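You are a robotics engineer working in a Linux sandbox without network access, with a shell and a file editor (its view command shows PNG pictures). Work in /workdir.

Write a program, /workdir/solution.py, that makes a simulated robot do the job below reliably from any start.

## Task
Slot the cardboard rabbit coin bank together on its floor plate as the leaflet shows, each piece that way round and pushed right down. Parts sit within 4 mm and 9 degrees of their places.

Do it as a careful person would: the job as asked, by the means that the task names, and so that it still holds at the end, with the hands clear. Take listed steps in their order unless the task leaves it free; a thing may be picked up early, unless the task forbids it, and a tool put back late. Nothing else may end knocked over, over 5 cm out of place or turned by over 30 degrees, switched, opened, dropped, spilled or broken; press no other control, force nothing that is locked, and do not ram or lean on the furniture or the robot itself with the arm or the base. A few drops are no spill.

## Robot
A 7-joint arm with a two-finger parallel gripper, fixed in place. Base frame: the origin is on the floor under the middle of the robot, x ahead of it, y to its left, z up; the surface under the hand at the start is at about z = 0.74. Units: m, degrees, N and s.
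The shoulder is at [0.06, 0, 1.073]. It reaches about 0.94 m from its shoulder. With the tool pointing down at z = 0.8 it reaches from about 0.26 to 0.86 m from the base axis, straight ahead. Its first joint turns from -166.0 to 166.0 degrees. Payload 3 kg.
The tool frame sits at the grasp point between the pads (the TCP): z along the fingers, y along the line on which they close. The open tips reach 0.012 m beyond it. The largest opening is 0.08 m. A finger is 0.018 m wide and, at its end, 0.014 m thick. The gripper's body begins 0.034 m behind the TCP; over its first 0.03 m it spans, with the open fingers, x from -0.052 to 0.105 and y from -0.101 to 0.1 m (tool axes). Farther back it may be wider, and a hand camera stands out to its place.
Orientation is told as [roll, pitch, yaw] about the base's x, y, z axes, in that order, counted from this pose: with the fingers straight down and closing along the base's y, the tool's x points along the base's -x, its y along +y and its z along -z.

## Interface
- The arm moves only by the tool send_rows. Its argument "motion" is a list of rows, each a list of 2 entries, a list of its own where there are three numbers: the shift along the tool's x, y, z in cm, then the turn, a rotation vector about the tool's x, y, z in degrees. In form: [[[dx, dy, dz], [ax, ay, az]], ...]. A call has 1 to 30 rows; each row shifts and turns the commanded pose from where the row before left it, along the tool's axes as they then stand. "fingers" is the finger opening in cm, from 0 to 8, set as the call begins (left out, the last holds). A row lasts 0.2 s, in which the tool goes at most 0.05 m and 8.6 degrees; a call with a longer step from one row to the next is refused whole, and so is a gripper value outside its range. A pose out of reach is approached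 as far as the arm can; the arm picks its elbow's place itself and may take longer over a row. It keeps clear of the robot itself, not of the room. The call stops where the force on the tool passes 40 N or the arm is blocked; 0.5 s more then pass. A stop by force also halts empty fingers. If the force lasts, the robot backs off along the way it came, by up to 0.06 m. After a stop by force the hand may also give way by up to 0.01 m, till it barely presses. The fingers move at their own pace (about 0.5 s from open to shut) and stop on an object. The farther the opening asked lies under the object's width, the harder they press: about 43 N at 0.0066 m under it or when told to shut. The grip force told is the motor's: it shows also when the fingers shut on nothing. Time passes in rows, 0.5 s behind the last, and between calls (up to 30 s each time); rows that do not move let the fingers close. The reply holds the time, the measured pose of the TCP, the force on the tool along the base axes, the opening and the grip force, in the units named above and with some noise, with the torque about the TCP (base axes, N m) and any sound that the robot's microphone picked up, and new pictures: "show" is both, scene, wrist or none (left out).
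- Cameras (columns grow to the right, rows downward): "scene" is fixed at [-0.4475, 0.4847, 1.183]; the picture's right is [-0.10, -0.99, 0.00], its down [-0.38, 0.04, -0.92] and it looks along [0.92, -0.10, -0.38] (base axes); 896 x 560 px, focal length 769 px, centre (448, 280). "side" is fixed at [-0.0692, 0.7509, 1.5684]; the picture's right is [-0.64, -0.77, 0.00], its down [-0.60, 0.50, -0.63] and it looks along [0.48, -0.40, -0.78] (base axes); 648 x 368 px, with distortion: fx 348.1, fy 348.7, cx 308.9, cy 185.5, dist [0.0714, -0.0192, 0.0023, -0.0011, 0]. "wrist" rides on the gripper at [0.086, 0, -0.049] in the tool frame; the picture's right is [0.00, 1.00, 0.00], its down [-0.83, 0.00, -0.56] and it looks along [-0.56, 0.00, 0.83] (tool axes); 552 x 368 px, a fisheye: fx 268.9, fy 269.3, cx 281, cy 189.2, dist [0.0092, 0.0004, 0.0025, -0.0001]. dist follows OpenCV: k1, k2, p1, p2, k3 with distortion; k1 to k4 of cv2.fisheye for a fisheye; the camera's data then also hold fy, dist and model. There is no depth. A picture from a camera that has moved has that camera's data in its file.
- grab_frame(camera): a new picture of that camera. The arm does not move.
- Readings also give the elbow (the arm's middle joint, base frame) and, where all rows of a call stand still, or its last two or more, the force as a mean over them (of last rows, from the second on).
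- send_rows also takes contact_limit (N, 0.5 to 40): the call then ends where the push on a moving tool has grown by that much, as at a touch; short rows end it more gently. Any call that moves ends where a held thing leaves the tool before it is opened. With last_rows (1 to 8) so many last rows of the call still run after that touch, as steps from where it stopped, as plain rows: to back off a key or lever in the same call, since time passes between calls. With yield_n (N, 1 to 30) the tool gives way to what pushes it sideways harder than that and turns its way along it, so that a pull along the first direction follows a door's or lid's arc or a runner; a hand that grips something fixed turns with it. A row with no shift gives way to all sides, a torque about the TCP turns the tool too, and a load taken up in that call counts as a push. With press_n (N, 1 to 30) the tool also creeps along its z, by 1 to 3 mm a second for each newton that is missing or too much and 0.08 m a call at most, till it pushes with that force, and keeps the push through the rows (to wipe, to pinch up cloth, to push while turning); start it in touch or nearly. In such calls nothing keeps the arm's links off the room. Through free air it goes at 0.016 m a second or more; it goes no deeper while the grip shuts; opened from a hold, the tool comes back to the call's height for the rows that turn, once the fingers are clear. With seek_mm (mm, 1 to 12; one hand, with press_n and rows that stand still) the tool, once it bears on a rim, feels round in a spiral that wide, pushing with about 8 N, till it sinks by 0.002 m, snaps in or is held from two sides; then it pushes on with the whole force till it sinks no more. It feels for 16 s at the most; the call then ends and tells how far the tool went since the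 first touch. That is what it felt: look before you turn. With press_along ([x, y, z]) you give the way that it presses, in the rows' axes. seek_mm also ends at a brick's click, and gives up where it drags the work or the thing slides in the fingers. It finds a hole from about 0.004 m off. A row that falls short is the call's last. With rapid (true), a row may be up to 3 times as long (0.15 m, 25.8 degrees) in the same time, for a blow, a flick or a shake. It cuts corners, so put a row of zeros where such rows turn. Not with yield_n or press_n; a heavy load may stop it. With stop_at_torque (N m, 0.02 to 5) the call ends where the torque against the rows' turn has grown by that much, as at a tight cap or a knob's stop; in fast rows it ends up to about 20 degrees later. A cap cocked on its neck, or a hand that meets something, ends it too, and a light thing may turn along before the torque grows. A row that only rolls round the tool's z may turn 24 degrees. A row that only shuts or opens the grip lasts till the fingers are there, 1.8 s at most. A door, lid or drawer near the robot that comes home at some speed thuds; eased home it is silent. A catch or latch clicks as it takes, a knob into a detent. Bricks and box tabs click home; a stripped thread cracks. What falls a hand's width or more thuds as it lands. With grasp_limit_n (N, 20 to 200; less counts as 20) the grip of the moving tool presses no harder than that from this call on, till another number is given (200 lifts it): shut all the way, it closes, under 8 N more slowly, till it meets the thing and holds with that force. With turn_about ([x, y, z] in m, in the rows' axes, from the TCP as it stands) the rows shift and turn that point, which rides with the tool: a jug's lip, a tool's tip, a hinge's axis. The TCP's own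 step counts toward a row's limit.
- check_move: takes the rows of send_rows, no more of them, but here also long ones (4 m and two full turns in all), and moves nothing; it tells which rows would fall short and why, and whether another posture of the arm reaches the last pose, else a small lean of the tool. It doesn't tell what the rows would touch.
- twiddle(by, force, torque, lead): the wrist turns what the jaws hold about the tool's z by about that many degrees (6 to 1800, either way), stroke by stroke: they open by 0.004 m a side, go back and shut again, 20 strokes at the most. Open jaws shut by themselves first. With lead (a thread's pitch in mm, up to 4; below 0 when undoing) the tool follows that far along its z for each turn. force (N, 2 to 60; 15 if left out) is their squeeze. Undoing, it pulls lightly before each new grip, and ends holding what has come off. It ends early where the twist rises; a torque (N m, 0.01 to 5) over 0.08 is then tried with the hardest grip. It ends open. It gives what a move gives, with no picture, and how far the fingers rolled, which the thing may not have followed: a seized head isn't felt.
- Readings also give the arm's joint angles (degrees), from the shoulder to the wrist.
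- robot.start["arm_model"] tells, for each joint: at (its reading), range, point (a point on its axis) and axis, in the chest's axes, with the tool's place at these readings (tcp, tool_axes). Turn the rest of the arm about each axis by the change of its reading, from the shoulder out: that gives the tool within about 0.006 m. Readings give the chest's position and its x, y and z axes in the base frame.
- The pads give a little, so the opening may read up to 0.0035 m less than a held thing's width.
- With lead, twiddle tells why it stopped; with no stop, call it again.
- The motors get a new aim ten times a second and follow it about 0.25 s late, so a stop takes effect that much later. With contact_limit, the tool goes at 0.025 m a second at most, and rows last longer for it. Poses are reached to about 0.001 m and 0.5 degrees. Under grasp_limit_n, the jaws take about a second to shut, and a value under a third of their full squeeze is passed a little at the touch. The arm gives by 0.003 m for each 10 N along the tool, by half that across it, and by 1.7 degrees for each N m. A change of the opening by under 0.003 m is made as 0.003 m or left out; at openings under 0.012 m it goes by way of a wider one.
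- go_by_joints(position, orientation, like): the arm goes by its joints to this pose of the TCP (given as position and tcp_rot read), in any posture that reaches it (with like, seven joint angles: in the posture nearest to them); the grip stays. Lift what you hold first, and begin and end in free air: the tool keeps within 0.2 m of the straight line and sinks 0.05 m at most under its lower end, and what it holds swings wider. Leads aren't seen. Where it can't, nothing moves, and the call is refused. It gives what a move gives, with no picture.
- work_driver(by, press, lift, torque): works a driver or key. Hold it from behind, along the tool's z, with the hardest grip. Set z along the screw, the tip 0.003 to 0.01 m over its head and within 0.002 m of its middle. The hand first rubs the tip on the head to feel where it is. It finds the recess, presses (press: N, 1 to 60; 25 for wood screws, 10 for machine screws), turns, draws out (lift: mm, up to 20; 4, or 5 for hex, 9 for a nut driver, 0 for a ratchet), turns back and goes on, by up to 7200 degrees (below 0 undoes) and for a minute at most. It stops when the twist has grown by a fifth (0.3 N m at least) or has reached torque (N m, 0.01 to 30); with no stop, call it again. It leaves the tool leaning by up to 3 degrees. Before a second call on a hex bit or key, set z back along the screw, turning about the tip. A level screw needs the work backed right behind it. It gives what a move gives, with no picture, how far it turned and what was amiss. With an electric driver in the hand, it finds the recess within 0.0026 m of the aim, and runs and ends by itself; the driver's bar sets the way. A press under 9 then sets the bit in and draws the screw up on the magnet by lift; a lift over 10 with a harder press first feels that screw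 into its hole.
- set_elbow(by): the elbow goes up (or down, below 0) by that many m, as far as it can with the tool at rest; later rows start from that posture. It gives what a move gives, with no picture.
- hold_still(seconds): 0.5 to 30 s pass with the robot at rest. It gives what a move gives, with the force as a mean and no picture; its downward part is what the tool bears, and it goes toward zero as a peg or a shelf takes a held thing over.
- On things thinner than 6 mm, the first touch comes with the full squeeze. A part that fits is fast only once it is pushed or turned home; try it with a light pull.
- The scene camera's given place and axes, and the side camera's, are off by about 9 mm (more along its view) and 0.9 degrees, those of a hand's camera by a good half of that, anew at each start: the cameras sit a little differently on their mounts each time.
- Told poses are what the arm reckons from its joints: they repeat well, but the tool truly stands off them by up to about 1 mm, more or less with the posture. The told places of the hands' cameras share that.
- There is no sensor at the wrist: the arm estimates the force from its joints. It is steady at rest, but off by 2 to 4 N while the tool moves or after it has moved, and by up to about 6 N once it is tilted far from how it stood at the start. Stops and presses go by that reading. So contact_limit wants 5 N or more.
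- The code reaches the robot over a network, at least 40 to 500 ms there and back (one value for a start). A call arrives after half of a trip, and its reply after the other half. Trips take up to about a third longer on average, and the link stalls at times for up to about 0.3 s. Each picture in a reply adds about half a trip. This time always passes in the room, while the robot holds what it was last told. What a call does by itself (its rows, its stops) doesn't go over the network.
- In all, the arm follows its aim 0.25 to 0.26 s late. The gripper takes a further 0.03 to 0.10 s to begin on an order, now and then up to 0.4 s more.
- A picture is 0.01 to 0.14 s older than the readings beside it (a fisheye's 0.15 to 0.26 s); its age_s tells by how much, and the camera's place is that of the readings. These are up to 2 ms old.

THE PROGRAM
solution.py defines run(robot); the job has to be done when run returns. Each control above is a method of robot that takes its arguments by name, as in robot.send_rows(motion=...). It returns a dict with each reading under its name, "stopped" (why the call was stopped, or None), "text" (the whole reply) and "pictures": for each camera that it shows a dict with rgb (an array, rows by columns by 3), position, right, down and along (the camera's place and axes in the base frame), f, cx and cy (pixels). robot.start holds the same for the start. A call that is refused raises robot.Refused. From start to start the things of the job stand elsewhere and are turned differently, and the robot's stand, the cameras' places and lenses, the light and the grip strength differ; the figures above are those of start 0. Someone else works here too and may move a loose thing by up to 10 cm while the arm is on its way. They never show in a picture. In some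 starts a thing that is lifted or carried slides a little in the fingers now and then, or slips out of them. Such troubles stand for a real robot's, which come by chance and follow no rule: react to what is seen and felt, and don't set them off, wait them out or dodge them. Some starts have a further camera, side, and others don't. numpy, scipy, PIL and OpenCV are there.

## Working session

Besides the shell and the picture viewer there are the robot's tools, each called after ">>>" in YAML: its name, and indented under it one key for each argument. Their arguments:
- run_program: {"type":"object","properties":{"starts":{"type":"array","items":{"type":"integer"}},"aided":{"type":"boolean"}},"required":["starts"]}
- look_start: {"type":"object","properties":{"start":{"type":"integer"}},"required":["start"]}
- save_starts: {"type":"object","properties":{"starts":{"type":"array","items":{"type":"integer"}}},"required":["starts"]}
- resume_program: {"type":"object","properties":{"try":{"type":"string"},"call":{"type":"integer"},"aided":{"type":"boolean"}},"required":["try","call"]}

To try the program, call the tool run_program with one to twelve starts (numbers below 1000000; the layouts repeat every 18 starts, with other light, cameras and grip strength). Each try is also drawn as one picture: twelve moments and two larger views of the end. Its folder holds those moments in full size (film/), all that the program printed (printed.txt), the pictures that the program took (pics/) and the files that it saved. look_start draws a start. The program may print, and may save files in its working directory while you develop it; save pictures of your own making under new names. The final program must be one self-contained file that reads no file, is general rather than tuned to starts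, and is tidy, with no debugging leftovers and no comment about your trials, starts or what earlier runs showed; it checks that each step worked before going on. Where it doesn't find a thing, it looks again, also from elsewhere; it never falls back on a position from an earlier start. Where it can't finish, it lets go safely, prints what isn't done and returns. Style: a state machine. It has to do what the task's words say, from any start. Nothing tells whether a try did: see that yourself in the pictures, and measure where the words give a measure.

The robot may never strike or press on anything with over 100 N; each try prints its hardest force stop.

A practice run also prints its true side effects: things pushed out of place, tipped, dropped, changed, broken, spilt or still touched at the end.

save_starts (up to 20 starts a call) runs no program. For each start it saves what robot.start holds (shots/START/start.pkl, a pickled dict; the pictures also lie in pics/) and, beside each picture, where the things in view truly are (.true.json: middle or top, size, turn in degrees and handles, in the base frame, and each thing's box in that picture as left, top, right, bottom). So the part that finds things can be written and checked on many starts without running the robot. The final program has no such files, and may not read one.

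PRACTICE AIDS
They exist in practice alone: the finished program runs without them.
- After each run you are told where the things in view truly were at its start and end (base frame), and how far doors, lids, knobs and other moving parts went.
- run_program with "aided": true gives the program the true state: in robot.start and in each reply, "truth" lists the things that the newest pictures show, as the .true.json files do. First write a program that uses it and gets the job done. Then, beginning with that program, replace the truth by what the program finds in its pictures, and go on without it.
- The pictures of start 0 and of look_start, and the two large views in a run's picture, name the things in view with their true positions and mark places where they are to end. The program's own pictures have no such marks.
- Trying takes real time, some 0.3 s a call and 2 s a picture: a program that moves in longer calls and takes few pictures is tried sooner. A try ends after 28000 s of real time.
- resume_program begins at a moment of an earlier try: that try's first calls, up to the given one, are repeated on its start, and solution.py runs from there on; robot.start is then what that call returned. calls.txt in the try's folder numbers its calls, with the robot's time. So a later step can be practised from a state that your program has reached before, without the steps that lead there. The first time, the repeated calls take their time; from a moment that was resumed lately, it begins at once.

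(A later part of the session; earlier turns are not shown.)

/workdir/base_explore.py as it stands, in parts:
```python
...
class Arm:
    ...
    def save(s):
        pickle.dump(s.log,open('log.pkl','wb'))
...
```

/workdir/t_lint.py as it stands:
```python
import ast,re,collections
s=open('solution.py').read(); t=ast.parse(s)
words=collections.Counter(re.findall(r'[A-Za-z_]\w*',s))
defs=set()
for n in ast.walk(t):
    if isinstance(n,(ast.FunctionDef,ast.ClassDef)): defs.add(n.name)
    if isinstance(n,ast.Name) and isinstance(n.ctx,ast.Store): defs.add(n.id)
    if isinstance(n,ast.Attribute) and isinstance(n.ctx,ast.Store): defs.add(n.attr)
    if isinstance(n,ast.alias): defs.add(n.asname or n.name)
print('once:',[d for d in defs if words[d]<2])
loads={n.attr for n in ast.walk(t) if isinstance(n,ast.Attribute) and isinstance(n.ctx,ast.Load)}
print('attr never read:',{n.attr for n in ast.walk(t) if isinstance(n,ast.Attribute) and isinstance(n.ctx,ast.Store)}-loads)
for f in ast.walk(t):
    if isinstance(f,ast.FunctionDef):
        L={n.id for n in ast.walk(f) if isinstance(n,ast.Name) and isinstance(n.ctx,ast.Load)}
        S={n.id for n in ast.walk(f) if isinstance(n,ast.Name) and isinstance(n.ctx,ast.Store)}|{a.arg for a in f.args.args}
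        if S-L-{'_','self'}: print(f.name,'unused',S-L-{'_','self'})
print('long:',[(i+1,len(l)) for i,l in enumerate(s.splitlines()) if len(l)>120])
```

>>> run_program:
  starts: [448,449,450,451,452,453,454,455,456,457,458,459]

```text
start 448: the program ran to its end; ended at 804 s after 258 calls; force stops 0; side effects: none; picture: runs/042_start448/film.png
truly, at the start (base frame, m): rabbit flank middle [0.376, 0.703, 0.789], turned -45.0 degrees; rabbit flank middle [0.274, 0.805, 0.789], turned -45.0 degrees; rabbit chest middle [0.634, 0.445, 0.804], turned -45.0 degrees; rabbit rump middle [0.733, 0.346, 0.797], turned -45.0 degrees; hind foot middle [0.221, 0.519, 0.763], turned -45.0 degrees; hind foot middle [0.15, 0.59, 0.763], turned -45.0 degrees; rabbit tail middle [0.277, 0.575, 0.771], turned -45.0 degrees; front paw middle [0.447, 0.293, 0.768], turned -45.0 degrees; front paw middle [0.511, 0.229, 0.768], turned -45.0 degrees; rabbit carrot middle [0.185, 0.667, 0.763], turned -45.0 degrees; rabbit muzzle middle [0.323, 0.643, 0.788], turned -45.0 degrees; rabbit face middle [0.235, 0.731, 0.783], turned -45.0 degrees; whisker piece middle [0.595, 0.257, 0.765], turned -45.0 degrees; rabbit ear middle [0.578, 0.388, 0.793], turned -45.0 degrees; rabbit ear middle [0.638, 0.328, 0.793], turned -45.0 degrees; slotted rabbit back middle [0.507, 0.346, 0.759], turned -45.0 degrees
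truly, at the end (base frame, m): rabbit flank middle [0.472, 0.534, 0.788], turned -45.0 degrees; rabbit flank middle [0.434, 0.496, 0.788], turned -45.0 degrees; rabbit chest middle [0.422, 0.546, 0.81], turned -135.0 degrees; rabbit rump middle [0.476, 0.492, 0.803], turned -135.0 degrees; hind foot middle [0.448, 0.593, 0.769], turned -45.0 degrees; hind foot middle [0.374, 0.52, 0.769], turned -45.0 degrees; rabbit tail middle [0.487, 0.481, 0.829], turned -45.0 degrees; front paw middle [0.437, 0.583, 0.802], turned -45.0 degrees; front paw middle [0.385, 0.531, 0.802], turned -45.0 degrees; rabbit carrot middle [0.404, 0.562, 0.812], turned 45.0 degrees; rabbit muzzle middle [0.407, 0.56, 0.849], turned -43.0 degrees; rabbit face middle [0.41, 0.556, 0.87], turned -133.0 degrees; whisker piece middle [0.392, 0.574, 0.854], turned -132.0 degrees; rabbit ear middle [0.424, 0.564, 0.916], turned -43.0 degrees; rabbit ear middle [0.402, 0.54, 0.915], turned -45.0 degrees; slotted rabbit back middle [0.449, 0.519, 0.823], turned 135.0 degrees
The rabbit is put together.

start 449: the program ran to its end; ended at 998 s after 290 calls; force stops 0; side effects: none; picture: runs/042_start449/film.png
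truly, at the start (base frame, m): rabbit flank middle [0.482, 0.667, 0.789], turned -45.0 degrees; rabbit flank middle [0.38, 0.77, 0.789], turned -45.0 degrees; rabbit chest middle [0.74, 0.409, 0.804], turned -45.0 degrees; rabbit rump middle [0.839, 0.31, 0.797], turned -45.0 degrees; hind foot middle [0.327, 0.484, 0.763], turned -45.0 degrees; hind foot middle [0.256, 0.554, 0.763], turned -45.0 degrees; rabbit tail middle [0.383, 0.54, 0.771], turned -45.0 degrees; front paw middle [0.553, 0.257, 0.768], turned -45.0 degrees; front paw middle [0.617, 0.194, 0.768], turned -45.0 degrees; rabbit carrot middle [0.291, 0.632, 0.763], turned -45.0 degrees; rabbit muzzle middle [0.429, 0.608, 0.788], turned -45.0 degrees; rabbit face middle [0.341, 0.696, 0.783], turned -45.0 degrees; whisker piece middle [0.701, 0.222, 0.765], turned -45.0 degrees; rabbit ear middle [0.684, 0.353, 0.793], turned -45.0 degrees; rabbit ear middle [0.744, 0.293, 0.793], turned -45.0 degrees; slotted rabbit back middle [0.613, 0.31, 0.759], turned -45.0 degrees
truly, at the end (base frame, m): rabbit flank middle [0.577, 0.498, 0.788], turned -45.0 degrees; rabbit flank middle [0.539, 0.459, 0.788], turned -45.0 degrees; rabbit chest middle [0.526, 0.51, 0.81], turned -134.0 degrees; rabbit rump middle [0.58, 0.456, 0.803], turned -134.0 degrees; hind foot middle [0.552, 0.557, 0.769], turned -43.0 degrees; hind foot middle [0.479, 0.483, 0.769], turned -43.0 degrees; rabbit tail middle [0.592, 0.445, 0.829], turned -44.0 degrees; front paw middle [0.542, 0.547, 0.802], turned -44.0 degrees; front paw middle [0.49, 0.494, 0.802], turned -44.0 degrees; rabbit carrot middle [0.508, 0.526, 0.812], turned 46.0 degrees; rabbit muzzle middle [0.512, 0.524, 0.849], turned -44.0 degrees; rabbit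 face middle [0.515, 0.52, 0.87], turned -132.0 degrees; whisker piece middle [0.497, 0.538, 0.853], turned -135.0 degrees; rabbit ear middle [0.528, 0.528, 0.916], turned -41.0 degrees; rabbit ear middle [0.506, 0.504, 0.915], turned -43.0 degrees; slotted rabbit back middle [0.553, 0.483, 0.823], turned 135.0 degrees
carry, back: stopped in row 13: the held thing left the tool; the command
The rabbit is put together.

start 450: the program ran to its end; ended at 763 s after 252 calls; force stops 0; side effects: none; picture: runs/042_start450/film.png
truly, at the start (base frame, m): rabbit flank middle [0.341, 0.597, 0.789], turned -45.0 degrees; rabbit flank middle [0.238, 0.699, 0.789], turned -45.0 degrees; rabbit chest middle [0.599, 0.339, 0.804], turned -45.0 degrees; rabbit rump middle [0.698, 0.24, 0.797], turned -45.0 degrees; hind foot middle [0.185, 0.413, 0.763], turned -45.0 degrees; hind foot middle [0.115, 0.484, 0.763], turned -45.0 degrees; rabbit tail middle [0.242, 0.469, 0.771], turned -45.0 degrees; front paw middle [0.412, 0.187, 0.768], turned -45.0 degrees; front paw middle [0.475, 0.123, 0.768], turned -45.0 degrees; rabbit carrot middle [0.15, 0.561, 0.763], turned -45.0 degrees; rabbit muzzle middle [0.288, 0.537, 0.788], turned -45.0 degrees; rabbit face middle [0.199, 0.625, 0.783], turned -45.0 degrees; whisker piece middle [0.56, 0.151, 0.765], turned -45.0 degrees; rabbit ear middle [0.542, 0.282, 0.793], turned -45.0 degrees; rabbit ear middle [0.602, 0.222, 0.793], turned -45.0 degrees; slotted rabbit back middle [0.472, 0.24, 0.759], turned -45.0 degrees
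truly, at the end (base frame, m): rabbit flank middle [0.435, 0.428, 0.788], turned -45.0 degrees; rabbit flank middle [0.397, 0.389, 0.788], turned -45.0 degrees; rabbit chest middle [0.385, 0.44, 0.81], turned -135.0 degrees; rabbit rump middle [0.439, 0.386, 0.803], turned -135.0 degrees; hind foot middle [0.411, 0.487, 0.769], turned -43.0 degrees; hind foot middle [0.338, 0.414, 0.769], turned -43.0 degrees; rabbit tail middle [0.451, 0.375, 0.829], turned -45.0 degrees; front paw middle [0.401, 0.477, 0.802], turned -45.0 degrees; front paw middle [0.349, 0.424, 0.802], turned -45.0 degrees; rabbit carrot middle [0.367, 0.456, 0.812], turned 45.0 degrees; rabbit muzzle middle [0.371, 0.454, 0.849], turned -45.0 degrees; rabbit face middle [0.374, 0.45, 0.87], turned -131.0 degrees; whisker piece middle [0.356, 0.469, 0.854], turned -135.0 degrees; rabbit ear middle [0.388, 0.458, 0.916], turned -41.0 degrees; rabbit ear middle [0.366, 0.434, 0.915], turned -45.0 degrees; slotted rabbit back middle [0.412, 0.413, 0.823], turned 135.0 degrees
The rabbit is put together.

start 451: the program ran to its end; ended at 806 s after 249 calls; force stops 0; side effects: none; picture: runs/042_start451/film.png
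truly, at the start (base frame, m): rabbit flank middle [0.412, 0.667, 0.789], turned -45.0 degrees; rabbit flank middle [0.309, 0.77, 0.789], turned -45.0 degrees; rabbit chest middle [0.67, 0.409, 0.804], turned -45.0 degrees; rabbit rump middle [0.769, 0.31, 0.797], turned -45.0 degrees; hind foot middle [0.256, 0.484, 0.763], turned -45.0 degrees; hind foot middle [0.185, 0.554, 0.763], turned -45.0 degrees; rabbit tail middle [0.313, 0.54, 0.771], turned -45.0 degrees; front paw middle [0.482, 0.257, 0.768], turned -45.0 degrees; front paw middle [0.546, 0.194, 0.768], turned -45.0 degrees; rabbit carrot middle [0.221, 0.632, 0.763], turned -45.0 degrees; rabbit muzzle middle [0.358, 0.608, 0.788], turned -45.0 degrees; rabbit face middle [0.27, 0.696, 0.783], turned -45.0 degrees; whisker piece middle [0.631, 0.222, 0.765], turned -45.0 degrees; rabbit ear middle [0.613, 0.353, 0.793], turned -45.0 degrees; rabbit ear middle [0.673, 0.293, 0.793], turned -45.0 degrees; slotted rabbit back middle [0.542, 0.31, 0.759], turned -45.0 degrees
truly, at the end (base frame, m): rabbit flank middle [0.506, 0.498, 0.788], turned -45.0 degrees; rabbit flank middle [0.468, 0.46, 0.788], turned -45.0 degrees; rabbit chest middle [0.456, 0.51, 0.81], turned -135.0 degrees; rabbit rump middle [0.509, 0.456, 0.803], turned -135.0 degrees; hind foot middle [0.482, 0.557, 0.769], turned -44.0 degrees; hind foot middle [0.408, 0.484, 0.769], turned -44.0 degrees; rabbit tail middle [0.521, 0.444, 0.829], turned -45.0 degrees; front paw middle [0.472, 0.547, 0.802], turned -45.0 degrees; front paw middle [0.419, 0.495, 0.802], turned -45.0 degrees; rabbit carrot middle [0.438, 0.526, 0.812], turned 45.0 degrees; rabbit muzzle middle [0.441, 0.523, 0.849], turned -42.0 degrees; rabbit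 face middle [0.444, 0.52, 0.87], turned -132.0 degrees; whisker piece middle [0.426, 0.537, 0.854], turned -129.0 degrees; rabbit ear middle [0.458, 0.527, 0.916], turned -42.0 degrees; rabbit ear middle [0.437, 0.503, 0.915], turned -45.0 degrees; slotted rabbit back middle [0.483, 0.484, 0.823], turned 135.0 degrees
The rabbit is put together.

start 452: the program ran to its end; ended at 751 s after 245 calls; force stops 0; side effects: none; picture: runs/042_start452/film.png
truly, at the start (base frame, m): rabbit flank middle [0.412, 0.597, 0.789], turned -45.0 degrees; rabbit flank middle [0.309, 0.699, 0.789], turned -45.0 degrees; rabbit chest middle [0.67, 0.339, 0.804], turned -45.0 degrees; rabbit rump middle [0.769, 0.24, 0.797], turned -45.0 degrees; hind foot middle [0.256, 0.413, 0.763], turned -45.0 degrees; hind foot middle [0.185, 0.484, 0.763], turned -45.0 degrees; rabbit tail middle [0.313, 0.469, 0.771], turned -45.0 degrees; front paw middle [0.482, 0.187, 0.768], turned -45.0 degrees; front paw middle [0.546, 0.123, 0.768], turned -45.0 degrees; rabbit carrot middle [0.221, 0.561, 0.763], turned -45.0 degrees; rabbit muzzle middle [0.358, 0.537, 0.788], turned -45.0 degrees; rabbit face middle [0.27, 0.625, 0.783], turned -45.0 degrees; whisker piece middle [0.631, 0.151, 0.765], turned -45.0 degrees; rabbit ear middle [0.613, 0.282, 0.793], turned -45.0 degrees; rabbit ear middle [0.673, 0.222, 0.793], turned -45.0 degrees; slotted rabbit back middle [0.542, 0.24, 0.759], turned -45.0 degrees
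truly, at the end (base frame, m): rabbit flank middle [0.506, 0.427, 0.788], turned -45.0 degrees; rabbit flank middle [0.467, 0.389, 0.788], turned -45.0 degrees; rabbit chest middle [0.455, 0.439, 0.81], turned -135.0 degrees; rabbit rump middle [0.509, 0.385, 0.803], turned -135.0 degrees; hind foot middle [0.481, 0.487, 0.769], turned -45.0 degrees; hind foot middle [0.408, 0.413, 0.769], turned -45.0 degrees; rabbit tail middle [0.521, 0.374, 0.829], turned -45.0 degrees; front paw middle [0.471, 0.476, 0.802], turned -45.0 degrees; front paw middle [0.419, 0.424, 0.802], turned -45.0 degrees; rabbit carrot middle [0.437, 0.456, 0.812], turned 45.0 degrees; rabbit muzzle middle [0.442, 0.454, 0.849], turned -46.0 degrees; rabbit face middle [0.445, 0.45, 0.87], turned -133.0 degrees; whisker piece middle [0.427, 0.469, 0.854], turned -137.0 degrees; rabbit ear middle [0.458, 0.457, 0.916], turned -43.0 degrees; rabbit ear middle [0.437, 0.434, 0.915], turned -45.0 degrees; slotted rabbit back middle [0.482, 0.412, 0.823], turned 135.0 degrees
The rabbit is put together.

start 453: the program ran to its end; ended at 861 s after 250 calls; force stops 0; side effects: none; picture: runs/042_start453/film.png
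truly, at the start (base frame, m): rabbit flank middle [0.341, 0.597, 0.789], turned -45.0 degrees; rabbit flank middle [0.238, 0.699, 0.789], turned -45.0 degrees; rabbit chest middle [0.599, 0.339, 0.804], turned -45.0 degrees; rabbit rump middle [0.698, 0.24, 0.797], turned -45.0 degrees; hind foot middle [0.185, 0.413, 0.763], turned -45.0 degrees; hind foot middle [0.115, 0.484, 0.763], turned -45.0 degrees; rabbit tail middle [0.242, 0.469, 0.771], turned -45.0 degrees; front paw middle [0.412, 0.187, 0.768], turned -45.0 degrees; front paw middle [0.475, 0.123, 0.768], turned -45.0 degrees; rabbit carrot middle [0.15, 0.561, 0.763], turned -45.0 degrees; rabbit muzzle middle [0.288, 0.537, 0.788], turned -45.0 degrees; rabbit face middle [0.199, 0.625, 0.783], turned -45.0 degrees; whisker piece middle [0.56, 0.151, 0.765], turned -45.0 degrees; rabbit ear middle [0.542, 0.282, 0.793], turned -45.0 degrees; rabbit ear middle [0.602, 0.222, 0.793], turned -45.0 degrees; slotted rabbit back middle [0.472, 0.24, 0.759], turned -45.0 degrees
truly, at the end (base frame, m): rabbit flank middle [0.436, 0.428, 0.788], turned -45.0 degrees; rabbit flank middle [0.398, 0.39, 0.788], turned -45.0 degrees; rabbit chest middle [0.386, 0.44, 0.81], turned -135.0 degrees; rabbit rump middle [0.44, 0.386, 0.803], turned -135.0 degrees; hind foot middle [0.412, 0.487, 0.769], turned -44.0 degrees; hind foot middle [0.339, 0.414, 0.769], turned -45.0 degrees; rabbit tail middle [0.451, 0.374, 0.829], turned -45.0 degrees; front paw middle [0.402, 0.477, 0.802], turned -45.0 degrees; front paw middle [0.349, 0.425, 0.802], turned -45.0 degrees; rabbit carrot middle [0.368, 0.457, 0.812], turned 45.0 degrees; rabbit muzzle middle [0.373, 0.455, 0.849], turned -48.0 degrees; rabbit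 face middle [0.376, 0.451, 0.87], turned -133.0 degrees; whisker piece middle [0.359, 0.471, 0.854], turned -138.0 degrees; rabbit ear middle [0.389, 0.458, 0.916], turned -41.0 degrees; rabbit ear middle [0.367, 0.435, 0.915], turned -44.0 degrees; slotted rabbit back middle [0.413, 0.414, 0.823], turned 135.0 degrees
The rabbit is put together.

start 454: the program ran to its end; ended at 789 s after 258 calls; force stops 0; side effects: none; picture: runs/042_start454/film.png
truly, at the start (base frame, m): rabbit flank middle [0.447, 0.703, 0.789], turned -45.0 degrees; rabbit flank middle [0.344, 0.805, 0.789], turned -45.0 degrees; rabbit chest middle [0.705, 0.445, 0.804], turned -45.0 degrees; rabbit rump middle [0.804, 0.346, 0.797], turned -45.0 degrees; hind foot middle [0.291, 0.519, 0.763], turned -45.0 degrees; hind foot middle [0.221, 0.59, 0.763], turned -45.0 degrees; rabbit tail middle [0.348, 0.575, 0.771], turned -45.0 degrees; front paw middle [0.518, 0.293, 0.768], turned -45.0 degrees; front paw middle [0.581, 0.229, 0.768], turned -45.0 degrees; rabbit carrot middle [0.256, 0.667, 0.763], turned -45.0 degrees; rabbit muzzle middle [0.394, 0.643, 0.788], turned -45.0 degrees; rabbit face middle [0.305, 0.731, 0.783], turned -45.0 degrees; whisker piece middle [0.666, 0.257, 0.765], turned -45.0 degrees; rabbit ear middle [0.648, 0.388, 0.793], turned -45.0 degrees; rabbit ear middle [0.708, 0.328, 0.793], turned -45.0 degrees; slotted rabbit back middle [0.578, 0.346, 0.759], turned -45.0 degrees
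truly, at the end (base frame, m): rabbit flank middle [0.541, 0.532, 0.788], turned -45.0 degrees; rabbit flank middle [0.503, 0.494, 0.788], turned -45.0 degrees; rabbit chest middle [0.49, 0.544, 0.81], turned -135.0 degrees; rabbit rump middle [0.544, 0.49, 0.803], turned -135.0 degrees; hind foot middle [0.516, 0.591, 0.769], turned -44.0 degrees; hind foot middle [0.443, 0.518, 0.769], turned -46.0 degrees; rabbit tail middle [0.556, 0.478, 0.829], turned -45.0 degrees; front paw middle [0.506, 0.58, 0.802], turned -45.0 degrees; front paw middle [0.453, 0.528, 0.802], turned -45.0 degrees; rabbit carrot middle [0.472, 0.56, 0.812], turned 45.0 degrees; rabbit muzzle middle [0.476, 0.558, 0.849], turned -45.0 degrees; rabbit face middle [0.479, 0.554, 0.87], turned -133.0 degrees; whisker piece middle [0.461, 0.573, 0.853], turned -136.0 degrees; rabbit ear middle [0.492, 0.562, 0.916], turned -42.0 degrees; rabbit ear middle [0.471, 0.538, 0.915], turned -43.0 degrees; slotted rabbit back middle [0.517, 0.517, 0.823], turned 135.0 degrees
The rabbit is put together.

start 455: the program ran to its end; ended at 843 s after 269 calls; force stops 0; side effects: none; picture: runs/042_start455/film.png
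truly, at the start (base frame, m): rabbit flank middle [0.412, 0.738, 0.789], turned -45.0 degrees; rabbit flank middle [0.309, 0.841, 0.789], turned -45.0 degrees; rabbit chest middle [0.67, 0.48, 0.804], turned -45.0 degrees; rabbit rump middle [0.769, 0.381, 0.797], turned -45.0 degrees; hind foot middle [0.256, 0.554, 0.763], turned -45.0 degrees; hind foot middle [0.185, 0.625, 0.763], turned -45.0 degrees; rabbit tail middle [0.313, 0.611, 0.771], turned -45.0 degrees; front paw middle [0.482, 0.328, 0.768], turned -45.0 degrees; front paw middle [0.546, 0.264, 0.768], turned -45.0 degrees; rabbit carrot middle [0.221, 0.703, 0.763], turned -45.0 degrees; rabbit muzzle middle [0.358, 0.678, 0.788], turned -45.0 degrees; rabbit face middle [0.27, 0.767, 0.783], turned -45.0 degrees; whisker piece middle [0.631, 0.293, 0.765], turned -45.0 degrees; rabbit ear middle [0.613, 0.424, 0.793], turned -45.0 degrees; rabbit ear middle [0.673, 0.364, 0.793], turned -45.0 degrees; slotted rabbit back middle [0.542, 0.381, 0.759], turned -45.0 degrees
truly, at the end (base frame, m): rabbit flank middle [0.505, 0.568, 0.788], turned -45.0 degrees; rabbit flank middle [0.467, 0.53, 0.788], turned -45.0 degrees; rabbit chest middle [0.455, 0.58, 0.81], turned -135.0 degrees; rabbit rump middle [0.509, 0.526, 0.803], turned -135.0 degrees; hind foot middle [0.481, 0.627, 0.769], turned -44.0 degrees; hind foot middle [0.408, 0.554, 0.769], turned -45.0 degrees; rabbit tail middle [0.52, 0.515, 0.829], turned -45.0 degrees; front paw middle [0.471, 0.617, 0.802], turned -45.0 degrees; front paw middle [0.418, 0.565, 0.802], turned -45.0 degrees; rabbit carrot middle [0.437, 0.597, 0.812], turned 45.0 degrees; rabbit muzzle middle [0.441, 0.594, 0.849], turned -45.0 degrees; rabbit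 face middle [0.444, 0.591, 0.87], turned -132.0 degrees; whisker piece middle [0.426, 0.609, 0.853], turned -135.0 degrees; rabbit ear middle [0.458, 0.6, 0.915], turned -42.0 degrees; rabbit ear middle [0.436, 0.576, 0.915], turned -46.0 degrees; slotted rabbit back middle [0.482, 0.553, 0.823], turned 135.0 degrees
The rabbit is put together.

start 456: the program ran to its end; ended at 755 s after 245 calls; force stops 0; side effects: none; picture: runs/042_start456/film.png
truly, at the start (base frame, m): rabbit flank middle [0.447, 0.632, 0.789], turned -45.0 degrees; rabbit flank middle [0.344, 0.735, 0.789], turned -45.0 degrees; rabbit chest middle [0.705, 0.374, 0.804], turned -45.0 degrees; rabbit rump middle [0.804, 0.275, 0.797], turned -45.0 degrees; hind foot middle [0.291, 0.448, 0.763], turned -45.0 degrees; hind foot middle [0.221, 0.519, 0.763], turned -45.0 degrees; rabbit tail middle [0.348, 0.505, 0.771], turned -45.0 degrees; front paw middle [0.518, 0.222, 0.768], turned -45.0 degrees; front paw middle [0.581, 0.158, 0.768], turned -45.0 degrees; rabbit carrot middle [0.256, 0.597, 0.763], turned -45.0 degrees; rabbit muzzle middle [0.394, 0.572, 0.788], turned -45.0 degrees; rabbit face middle [0.305, 0.66, 0.783], turned -45.0 degrees; whisker piece middle [0.666, 0.187, 0.765], turned -45.0 degrees; rabbit ear middle [0.648, 0.318, 0.793], turned -45.0 degrees; rabbit ear middle [0.708, 0.257, 0.793], turned -45.0 degrees; slotted rabbit back middle [0.578, 0.275, 0.759], turned -45.0 degrees
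truly, at the end (base frame, m): rabbit flank middle [0.541, 0.463, 0.788], turned -45.0 degrees; rabbit flank middle [0.503, 0.425, 0.788], turned -45.0 degrees; rabbit chest middle [0.491, 0.475, 0.81], turned -135.0 degrees; rabbit rump middle [0.545, 0.421, 0.803], turned -135.0 degrees; hind foot middle [0.517, 0.522, 0.769], turned -45.0 degrees; hind foot middle [0.443, 0.449, 0.769], turned -44.0 degrees; rabbit tail middle [0.556, 0.41, 0.829], turned -45.0 degrees; front paw middle [0.506, 0.511, 0.802], turned -45.0 degrees; front paw middle [0.454, 0.459, 0.802], turned -45.0 degrees; rabbit carrot middle [0.473, 0.491, 0.812], turned 45.0 degrees; rabbit muzzle middle [0.478, 0.489, 0.849], turned -48.0 degrees; rabbit face middle [0.481, 0.486, 0.87], turned -133.0 degrees; whisker piece middle [0.463, 0.505, 0.854], turned -138.0 degrees; rabbit ear middle [0.495, 0.493, 0.916], turned -42.0 degrees; rabbit ear middle [0.473, 0.47, 0.915], turned -45.0 degrees; slotted rabbit back middle [0.518, 0.448, 0.823], turned 135.0 degrees
The rabbit is put together.

start 457: the program ran to its end; ended at 824 s after 253 calls; force stops 0; side effects: none; picture: runs/042_start457/film.png
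truly, at the start (base frame, m): rabbit flank middle [0.447, 0.632, 0.789], turned -45.0 degrees; rabbit flank middle [0.344, 0.735, 0.789], turned -45.0 degrees; rabbit chest middle [0.705, 0.374, 0.804], turned -45.0 degrees; rabbit rump middle [0.804, 0.275, 0.797], turned -45.0 degrees; hind foot middle [0.291, 0.448, 0.763], turned -45.0 degrees; hind foot middle [0.221, 0.519, 0.763], turned -45.0 degrees; rabbit tail middle [0.348, 0.505, 0.771], turned -45.0 degrees; front paw middle [0.518, 0.222, 0.768], turned -45.0 degrees; front paw middle [0.581, 0.158, 0.768], turned -45.0 degrees; rabbit carrot middle [0.256, 0.597, 0.763], turned -45.0 degrees; rabbit muzzle middle [0.394, 0.572, 0.788], turned -45.0 degrees; rabbit face middle [0.305, 0.66, 0.783], turned -45.0 degrees; whisker piece middle [0.666, 0.187, 0.765], turned -45.0 degrees; rabbit ear middle [0.648, 0.318, 0.793], turned -45.0 degrees; rabbit ear middle [0.708, 0.258, 0.793], turned -45.0 degrees; slotted rabbit back middle [0.578, 0.275, 0.759], turned -45.0 degrees
truly, at the end (base frame, m): rabbit flank middle [0.541, 0.462, 0.788], turned -45.0 degrees; rabbit flank middle [0.503, 0.424, 0.788], turned -45.0 degrees; rabbit chest middle [0.491, 0.475, 0.81], turned -135.0 degrees; rabbit rump middle [0.545, 0.42, 0.803], turned -135.0 degrees; hind foot middle [0.517, 0.522, 0.769], turned -44.0 degrees; hind foot middle [0.444, 0.449, 0.769], turned -45.0 degrees; rabbit tail middle [0.556, 0.409, 0.829], turned -45.0 degrees; front paw middle [0.507, 0.511, 0.802], turned -45.0 degrees; front paw middle [0.454, 0.459, 0.802], turned -45.0 degrees; rabbit carrot middle [0.473, 0.491, 0.812], turned 45.0 degrees; rabbit muzzle middle [0.477, 0.489, 0.849], turned -45.0 degrees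; rabbit face middle [0.48, 0.485, 0.87], turned -135.0 degrees; whisker piece middle [0.462, 0.504, 0.854], turned -136.0 degrees; rabbit ear middle [0.494, 0.492, 0.916], turned -45.0 degrees; rabbit ear middle [0.472, 0.469, 0.915], turned -45.0 degrees; slotted rabbit back middle [0.518, 0.447, 0.823], turned 135.0 degrees
calibrate, board: the board is not in sight
The rabbit is put together.

start 458: the program ran to its end; ended at 814 s after 243 calls; force stops 0; side effects: none; picture: runs/042_start458/film.png
truly, at the start (base frame, m): rabbit flank middle [0.412, 0.667, 0.789], turned -45.0 degrees; rabbit flank middle [0.309, 0.77, 0.789], turned -45.0 degrees; rabbit chest middle [0.67, 0.409, 0.804], turned -45.0 degrees; rabbit rump middle [0.769, 0.31, 0.797], turned -45.0 degrees; hind foot middle [0.256, 0.484, 0.763], turned -45.0 degrees; hind foot middle [0.185, 0.554, 0.763], turned -45.0 degrees; rabbit tail middle [0.313, 0.54, 0.771], turned -45.0 degrees; front paw middle [0.482, 0.257, 0.768], turned -45.0 degrees; front paw middle [0.546, 0.194, 0.768], turned -45.0 degrees; rabbit carrot middle [0.221, 0.632, 0.763], turned -45.0 degrees; rabbit muzzle middle [0.358, 0.608, 0.788], turned -45.0 degrees; rabbit face middle [0.27, 0.696, 0.783], turned -45.0 degrees; whisker piece middle [0.631, 0.222, 0.765], turned -45.0 degrees; rabbit ear middle [0.613, 0.353, 0.793], turned -45.0 degrees; rabbit ear middle [0.673, 0.293, 0.793], turned -45.0 degrees; slotted rabbit back middle [0.542, 0.31, 0.759], turned -45.0 degrees
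truly, at the end (base frame, m): rabbit flank middle [0.507, 0.499, 0.788], turned -46.0 degrees; rabbit flank middle [0.468, 0.461, 0.788], turned -46.0 degrees; rabbit chest middle [0.457, 0.511, 0.81], turned -135.0 degrees; rabbit rump middle [0.51, 0.457, 0.803], turned -135.0 degrees; hind foot middle [0.482, 0.558, 0.769], turned -43.0 degrees; hind foot middle [0.409, 0.485, 0.769], turned -44.0 degrees; rabbit tail middle [0.521, 0.445, 0.829], turned -45.0 degrees; front paw middle [0.472, 0.548, 0.802], turned -45.0 degrees; front paw middle [0.42, 0.496, 0.802], turned -45.0 degrees; rabbit carrot middle [0.439, 0.528, 0.812], turned 45.0 degrees; rabbit muzzle middle [0.443, 0.525, 0.849], turned -45.0 degrees; rabbit face middle [0.445, 0.521, 0.87], turned -132.0 degrees; whisker piece middle [0.428, 0.54, 0.854], turned -137.0 degrees; rabbit ear middle [0.459, 0.529, 0.916], turned -42.0 degrees; rabbit ear middle [0.437, 0.505, 0.915], turned -45.0 degrees; slotted rabbit back middle [0.484, 0.484, 0.823], turned 134.0 degrees
The rabbit is put together.

start 459: the program ran to its end; ended at 812 s after 244 calls; force stops 0; side effects: none; picture: runs/042_start459/film.png
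truly, at the start (base frame, m): rabbit flank middle [0.447, 0.632, 0.789], turned -45.0 degrees; rabbit flank middle [0.344, 0.735, 0.789], turned -45.0 degrees; rabbit chest middle [0.705, 0.374, 0.804], turned -45.0 degrees; rabbit rump middle [0.804, 0.275, 0.797], turned -45.0 degrees; hind foot middle [0.291, 0.448, 0.763], turned -45.0 degrees; hind foot middle [0.221, 0.519, 0.763], turned -45.0 degrees; rabbit tail middle [0.348, 0.505, 0.771], turned -45.0 degrees; front paw middle [0.518, 0.222, 0.768], turned -45.0 degrees; front paw middle [0.581, 0.158, 0.768], turned -45.0 degrees; rabbit carrot middle [0.256, 0.597, 0.763], turned -45.0 degrees; rabbit muzzle middle [0.394, 0.572, 0.788], turned -45.0 degrees; rabbit face middle [0.305, 0.66, 0.783], turned -45.0 degrees; whisker piece middle [0.666, 0.187, 0.765], turned -45.0 degrees; rabbit ear middle [0.648, 0.318, 0.793], turned -45.0 degrees; rabbit ear middle [0.708, 0.257, 0.793], turned -45.0 degrees; slotted rabbit back middle [0.578, 0.275, 0.759], turned -45.0 degrees
truly, at the end (base frame, m): rabbit flank middle [0.542, 0.462, 0.788], turned -44.0 degrees; rabbit flank middle [0.504, 0.424, 0.788], turned -45.0 degrees; rabbit chest middle [0.491, 0.474, 0.81], turned -135.0 degrees; rabbit rump middle [0.546, 0.42, 0.803], turned -135.0 degrees; hind foot middle [0.517, 0.521, 0.769], turned -45.0 degrees; hind foot middle [0.444, 0.448, 0.769], turned -45.0 degrees; rabbit tail middle [0.557, 0.409, 0.829], turned -45.0 degrees; front paw middle [0.507, 0.51, 0.802], turned -45.0 degrees; front paw middle [0.454, 0.458, 0.802], turned -45.0 degrees; rabbit carrot middle [0.473, 0.49, 0.812], turned 45.0 degrees; rabbit muzzle middle [0.478, 0.488, 0.849], turned -47.0 degrees;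 rabbit face middle [0.481, 0.485, 0.87], turned -134.0 degrees; whisker piece middle [0.464, 0.504, 0.854], turned -137.0 degrees; rabbit ear middle [0.495, 0.492, 0.916], turned -44.0 degrees; rabbit ear middle [0.473, 0.469, 0.915], turned -45.0 degrees; slotted rabbit back middle [0.519, 0.447, 0.823], turned 135.0 degrees
The rabbit is put together.
```

```bash
cd /workdir && cmp solution.py runs/042_start459/solution.py && cp solution.py tmp/solution_042.py && echo saved; ls runs/042_start457/pics | head -24 | tr '\n' ' '; head -16 runs/042_start457/calls.txt
```

```text
saved
000_scene.json 000_scene.png 000_side.json 000_side.png 000_wrist.json 000_wrist.png 001_wrist.json 001_wrist.png 002_wrist.json 002_wrist.png 004_wrist.json 004_wrist.png 005_wrist.json 005_wrist.png 007_wrist.json 007_wrist.png 008_wrist.json 008_wrist.png 011_wrist.json 011_wrist.png 012_wrist.json 012_wrist.png 014_wrist.json 014_wrist.png 1 2.3 s send_rows
2 6.5 s send_rows
3 11.0 s send_rows
4 15.5 s send_rows
5 20.1 s send_rows
6 23.3 s send_rows
7 25.5 s send_rows
8 28.1 s send_rows
9 32.5 s send_rows
10 36.9 s send_rows
11 41.2 s send_rows
12 45.7 s send_rows
13 49.1 s send_rows
14 54.0 s send_rows
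15 58.1 s send_rows
16 60.6 s send_rows
```

View /workdir/runs/042_start449/film.png

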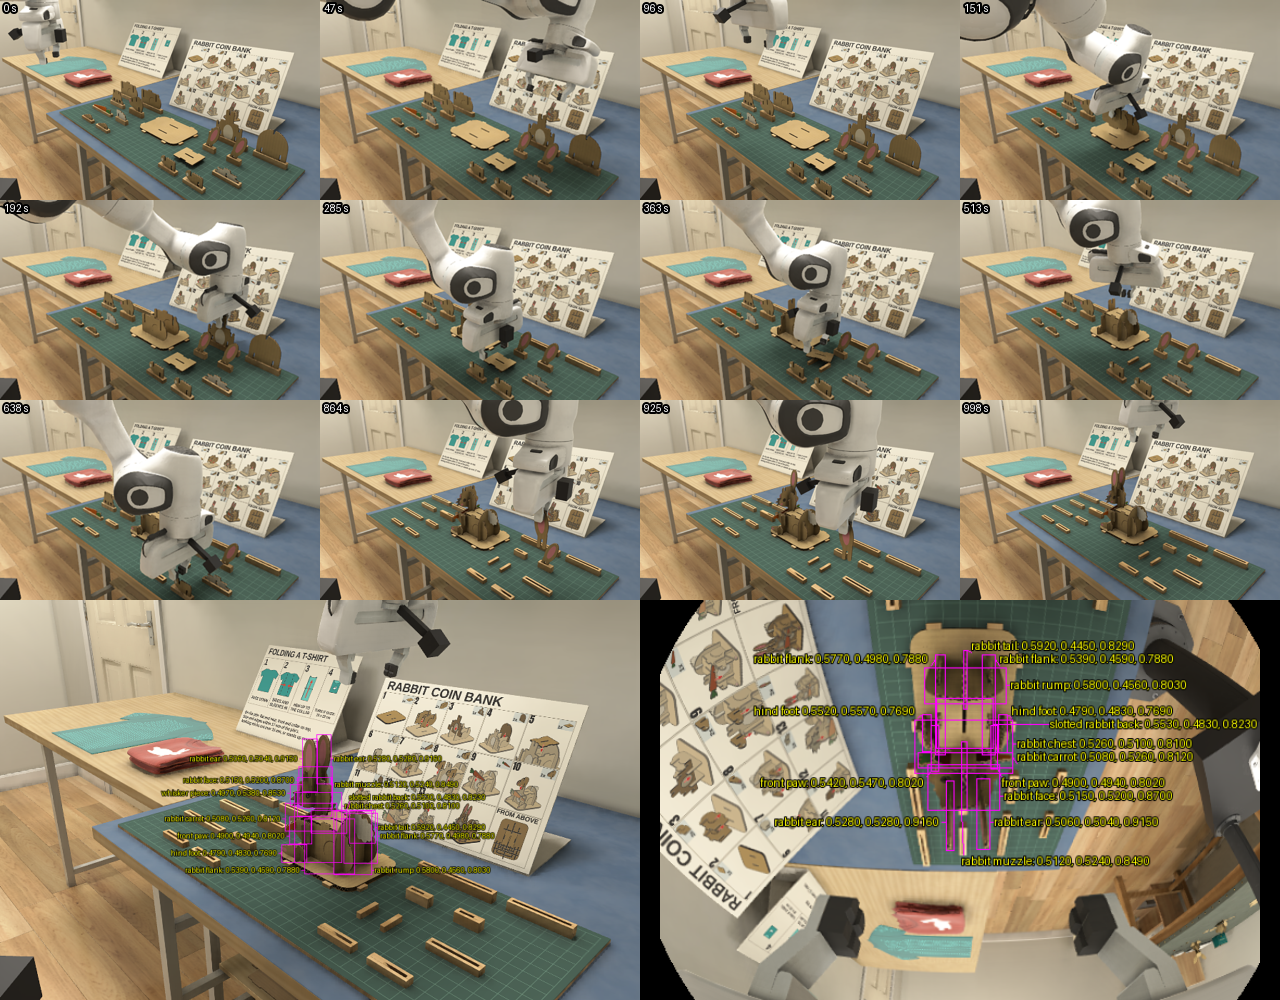

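```bash
cd /workdir; cmp solution.py tmp/solution_042.py && echo same; wc -l solution.py; python t_lint.py; ls runs/042_start457/pics | head -20; head -30 runs/042_start457/printed.txt
```

```text
same
1922 solution.py
once: []
attr never read: set()
long: []
000_scene.json
000_scene.png
000_side.json
000_side.png
000_wrist.json
000_wrist.png
001_wrist.json
001_wrist.png
002_wrist.json
002_wrist.png
004_wrist.json
004_wrist.png
005_wrist.json
005_wrist.png
007_wrist.json
007_wrist.png
008_wrist.json
008_wrist.png
011_wrist.json
011_wrist.png
calibrate, board: the board is not in sight
The rabbit is put together.
```

```bash
cd /workdir; grep -n "not in sight" -B40 -A25 solution.py | sed -n 1,200p; head -20 runs/042_start457/calls.txt
```

```text
1397-        return [self.look(*self.way_to(eye), **options) for eye in eyes]
1398-
1399-    def eye(self, place, heading, target=None):
1400-        """The tool's pose with the camera at a place; with a target, leaned most of the way toward it."""
1401-        pose = upright(heading)
1402-        if target is not None:
1403-            axis = np.cross((pose @ self.camera)[:3, 2], unit(np.subtract(target, place)))
1404-            pose = turn(*np.degrees(axis) * 0.8) @ pose
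1405-        pose = shift(*place - (pose @ self.camera @ self.mount)[:3, 3]) @ pose
1406-        return raised(pose, self.clear_height(pose, pose))
1407-
1408-    def eyes_round(self, centre, out, up):
1409-        """Tool poses in a ring round a point, as far as the arm and the leaflet allow."""
1410-        eyes = [self.eye(centre + apply(turn(z=heading), (out, 0, up)), heading, centre)
1411-                for heading in range(-210, 121, 30)]
1412-        return [eye for eye in eyes if (eye @ self.camera)[1, 3] < BOARD_Y[1] + 25 and self.room(eye) > 8]
1413-
1414-    def eyes_on(self, piece, count):
1415-        """The tool poses that show most of a piece."""
1416-        centre = middle(piece.kind, piece.pose)
1417-
1418-        def shown(eye):
1419-            view = copy(self.start_view)
1420-            view.pose = eye @ self.camera
1421-            tangents = silhouette(view, piece.kind, piece.pose, self.bodies(piece))[2]
1422-            return norm(tangents, axis=1).sum() * abs(unit(view.pose[:3, 3] - centre) @ piece.pose[:3, 1])
1423-
1424-        return sorted(self.eyes_round(centre, 150, 130), key=shown, reverse=True)[:count]
1425-
1426-    def overview(self, tool):
1427-        view = self.picture(*self.way_to(tool))
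1428-        return view if find_board(view) else None
1429-
1430-    def find_again(self):
1431-        for x, y, z in ((0, -150, 230), (0, -150, 330), (150, -200, 330), (-150, -200, 330)):
1432-            tool = shift(x, y, z) @ upright(-90)
1433-            view = self.overview(raised(tool, self.clear_height(tool, tool)))
1434-            if view:
1435-                self.board = view.told @ self.mount @ inv(view.pose)
1436-                return
1437:        raise Surprise("the board is not in sight")
1438-
1439-    # ------------------------------------------------------------ the board and the kit
1440-
1441-    def first_views(self):
1442-        if not self.setbacks:
1443-            self.start_view.pose = inv(self.board) @ self.start_view.told
1444-            yield self.start_view
1445-        for bearing in self.arm.bearing(self.arm.pose) + np.array([0, -25, -50, 15, -75]):
1446-            yield self.picture((turn(z=bearing) @ shift(450, 0, 330) @ upright(180), FAST))
1447-
1448-    def locate(self):
1449-        """Finds the board, in the first picture or else from places over the table."""
1450-        self.board = shift(z=BOARD_HEIGHT)
1451-        view = next(filter(find_board, self.first_views()), None)
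1452-        if view is None:
1453:            raise Surprise("the board is not in sight")
1454-        self.board = view.told @ inv(view.pose)
1455-        return self.calibrate
1456-
1457-    def calibrate(self):
1458-        """Finds how the camera sits on the hand. Views between which only the wrist rolls count most."""
1459-        spot = shift(0, -100, 175 + 15 * self.setbacks)
1460-        stands = [(spot @ upright(heading), 1) for heading in (-180, -90, 0)]
1461-        for leans in ((-22, -17, -12), (28, 22, 16)):
1462-            tools = [spot @ shift(y=2.5 * lean) @ turn(x=lean) @ upright(-90) for lean in leans]
1463-            stands.append((self.reachable(tools), 0.4))
1464-        views = [(self.overview(tool), weight) for tool, weight in stands]
1465-        if not all(view for view, _ in views):
1466:            raise Surprise("the board is not in sight")
1467-
1468-        def misfit(x):
1469-            return np.concatenate([
1470-                untwist(inv(self.board @ twist(x[6:]) @ view.pose) @ view.told @ twist(x[:6]))
1471-                * (1, 1, 1, 5, 5, 5) * weight for view, weight in views])
1472-
1473-        x = solve(misfit, np.zeros(12), 100)
1474-        if abs(misfit(x)).max() > 2:
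1475-            raise Surprise("the views disagree")
1476-        self.mount, self.board = twist(x[:6]), self.board @ twist(x[6:])
1477-        return self.draw_nearer
1478-
1479-    def slide_board(self, edge, by):
1480-        """Slides the board along its y, with the corners of both fingertips behind an edge."""
1481-        way = np.sign(by)
1482-        touch = edge @ upright(-90) @ from_tip(-way)
1483-        behind = shift(y=-7 * way) @ touch
1484-        self.look(*self.way_to(shift(z=30) @ behind), fingers=8)
1485-        before = self.board
1486-        self.go((behind, 4), contact_limit=10)
1487-        self.feel((shift(y=by + 2.5 * way) @ touch, CREEP), contact_limit=22)
1488-        off = shift(y=-7 * way) @ self.aim
1489-        self.go((off, SLOW), (shift(z=30) @ off, SLOW))
1490-        self.find_again()
1491-        self.drawn += (inv(self.board) @ before)[1, 3]
1 2.3 s send_rows
2 6.5 s send_rows
3 11.0 s send_rows
4 15.5 s send_rows
5 20.1 s send_rows
6 23.3 s send_rows
7 25.5 s send_rows
8 28.1 s send_rows
9 32.5 s send_rows
10 36.9 s send_rows
11 41.2 s send_rows
12 45.7 s send_rows
13 49.1 s send_rows
14 54.0 s send_rows
15 58.1 s send_rows
16 60.6 s send_rows
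17 62.9 s send_rows
18 67.0 s send_rows
19 69.3 s send_rows
20 71.9 s send_rows
```

```bash
cd /workdir; python -c "
from PIL import Image
import glob
fs=['000_wrist','001_wrist','002_wrist','004_wrist','005_wrist','007_wrist']
W=Image.new('RGB',(552*3,368*2))
for i,f in enumerate(fs):
    W.paste(Image.open('runs/042_start457/pics/'+f+'.png').convert('RGB'),((i%3)*552,(i//3)*368))
W.save('tmp/m457.png')
"
```

```text
(no output)
```

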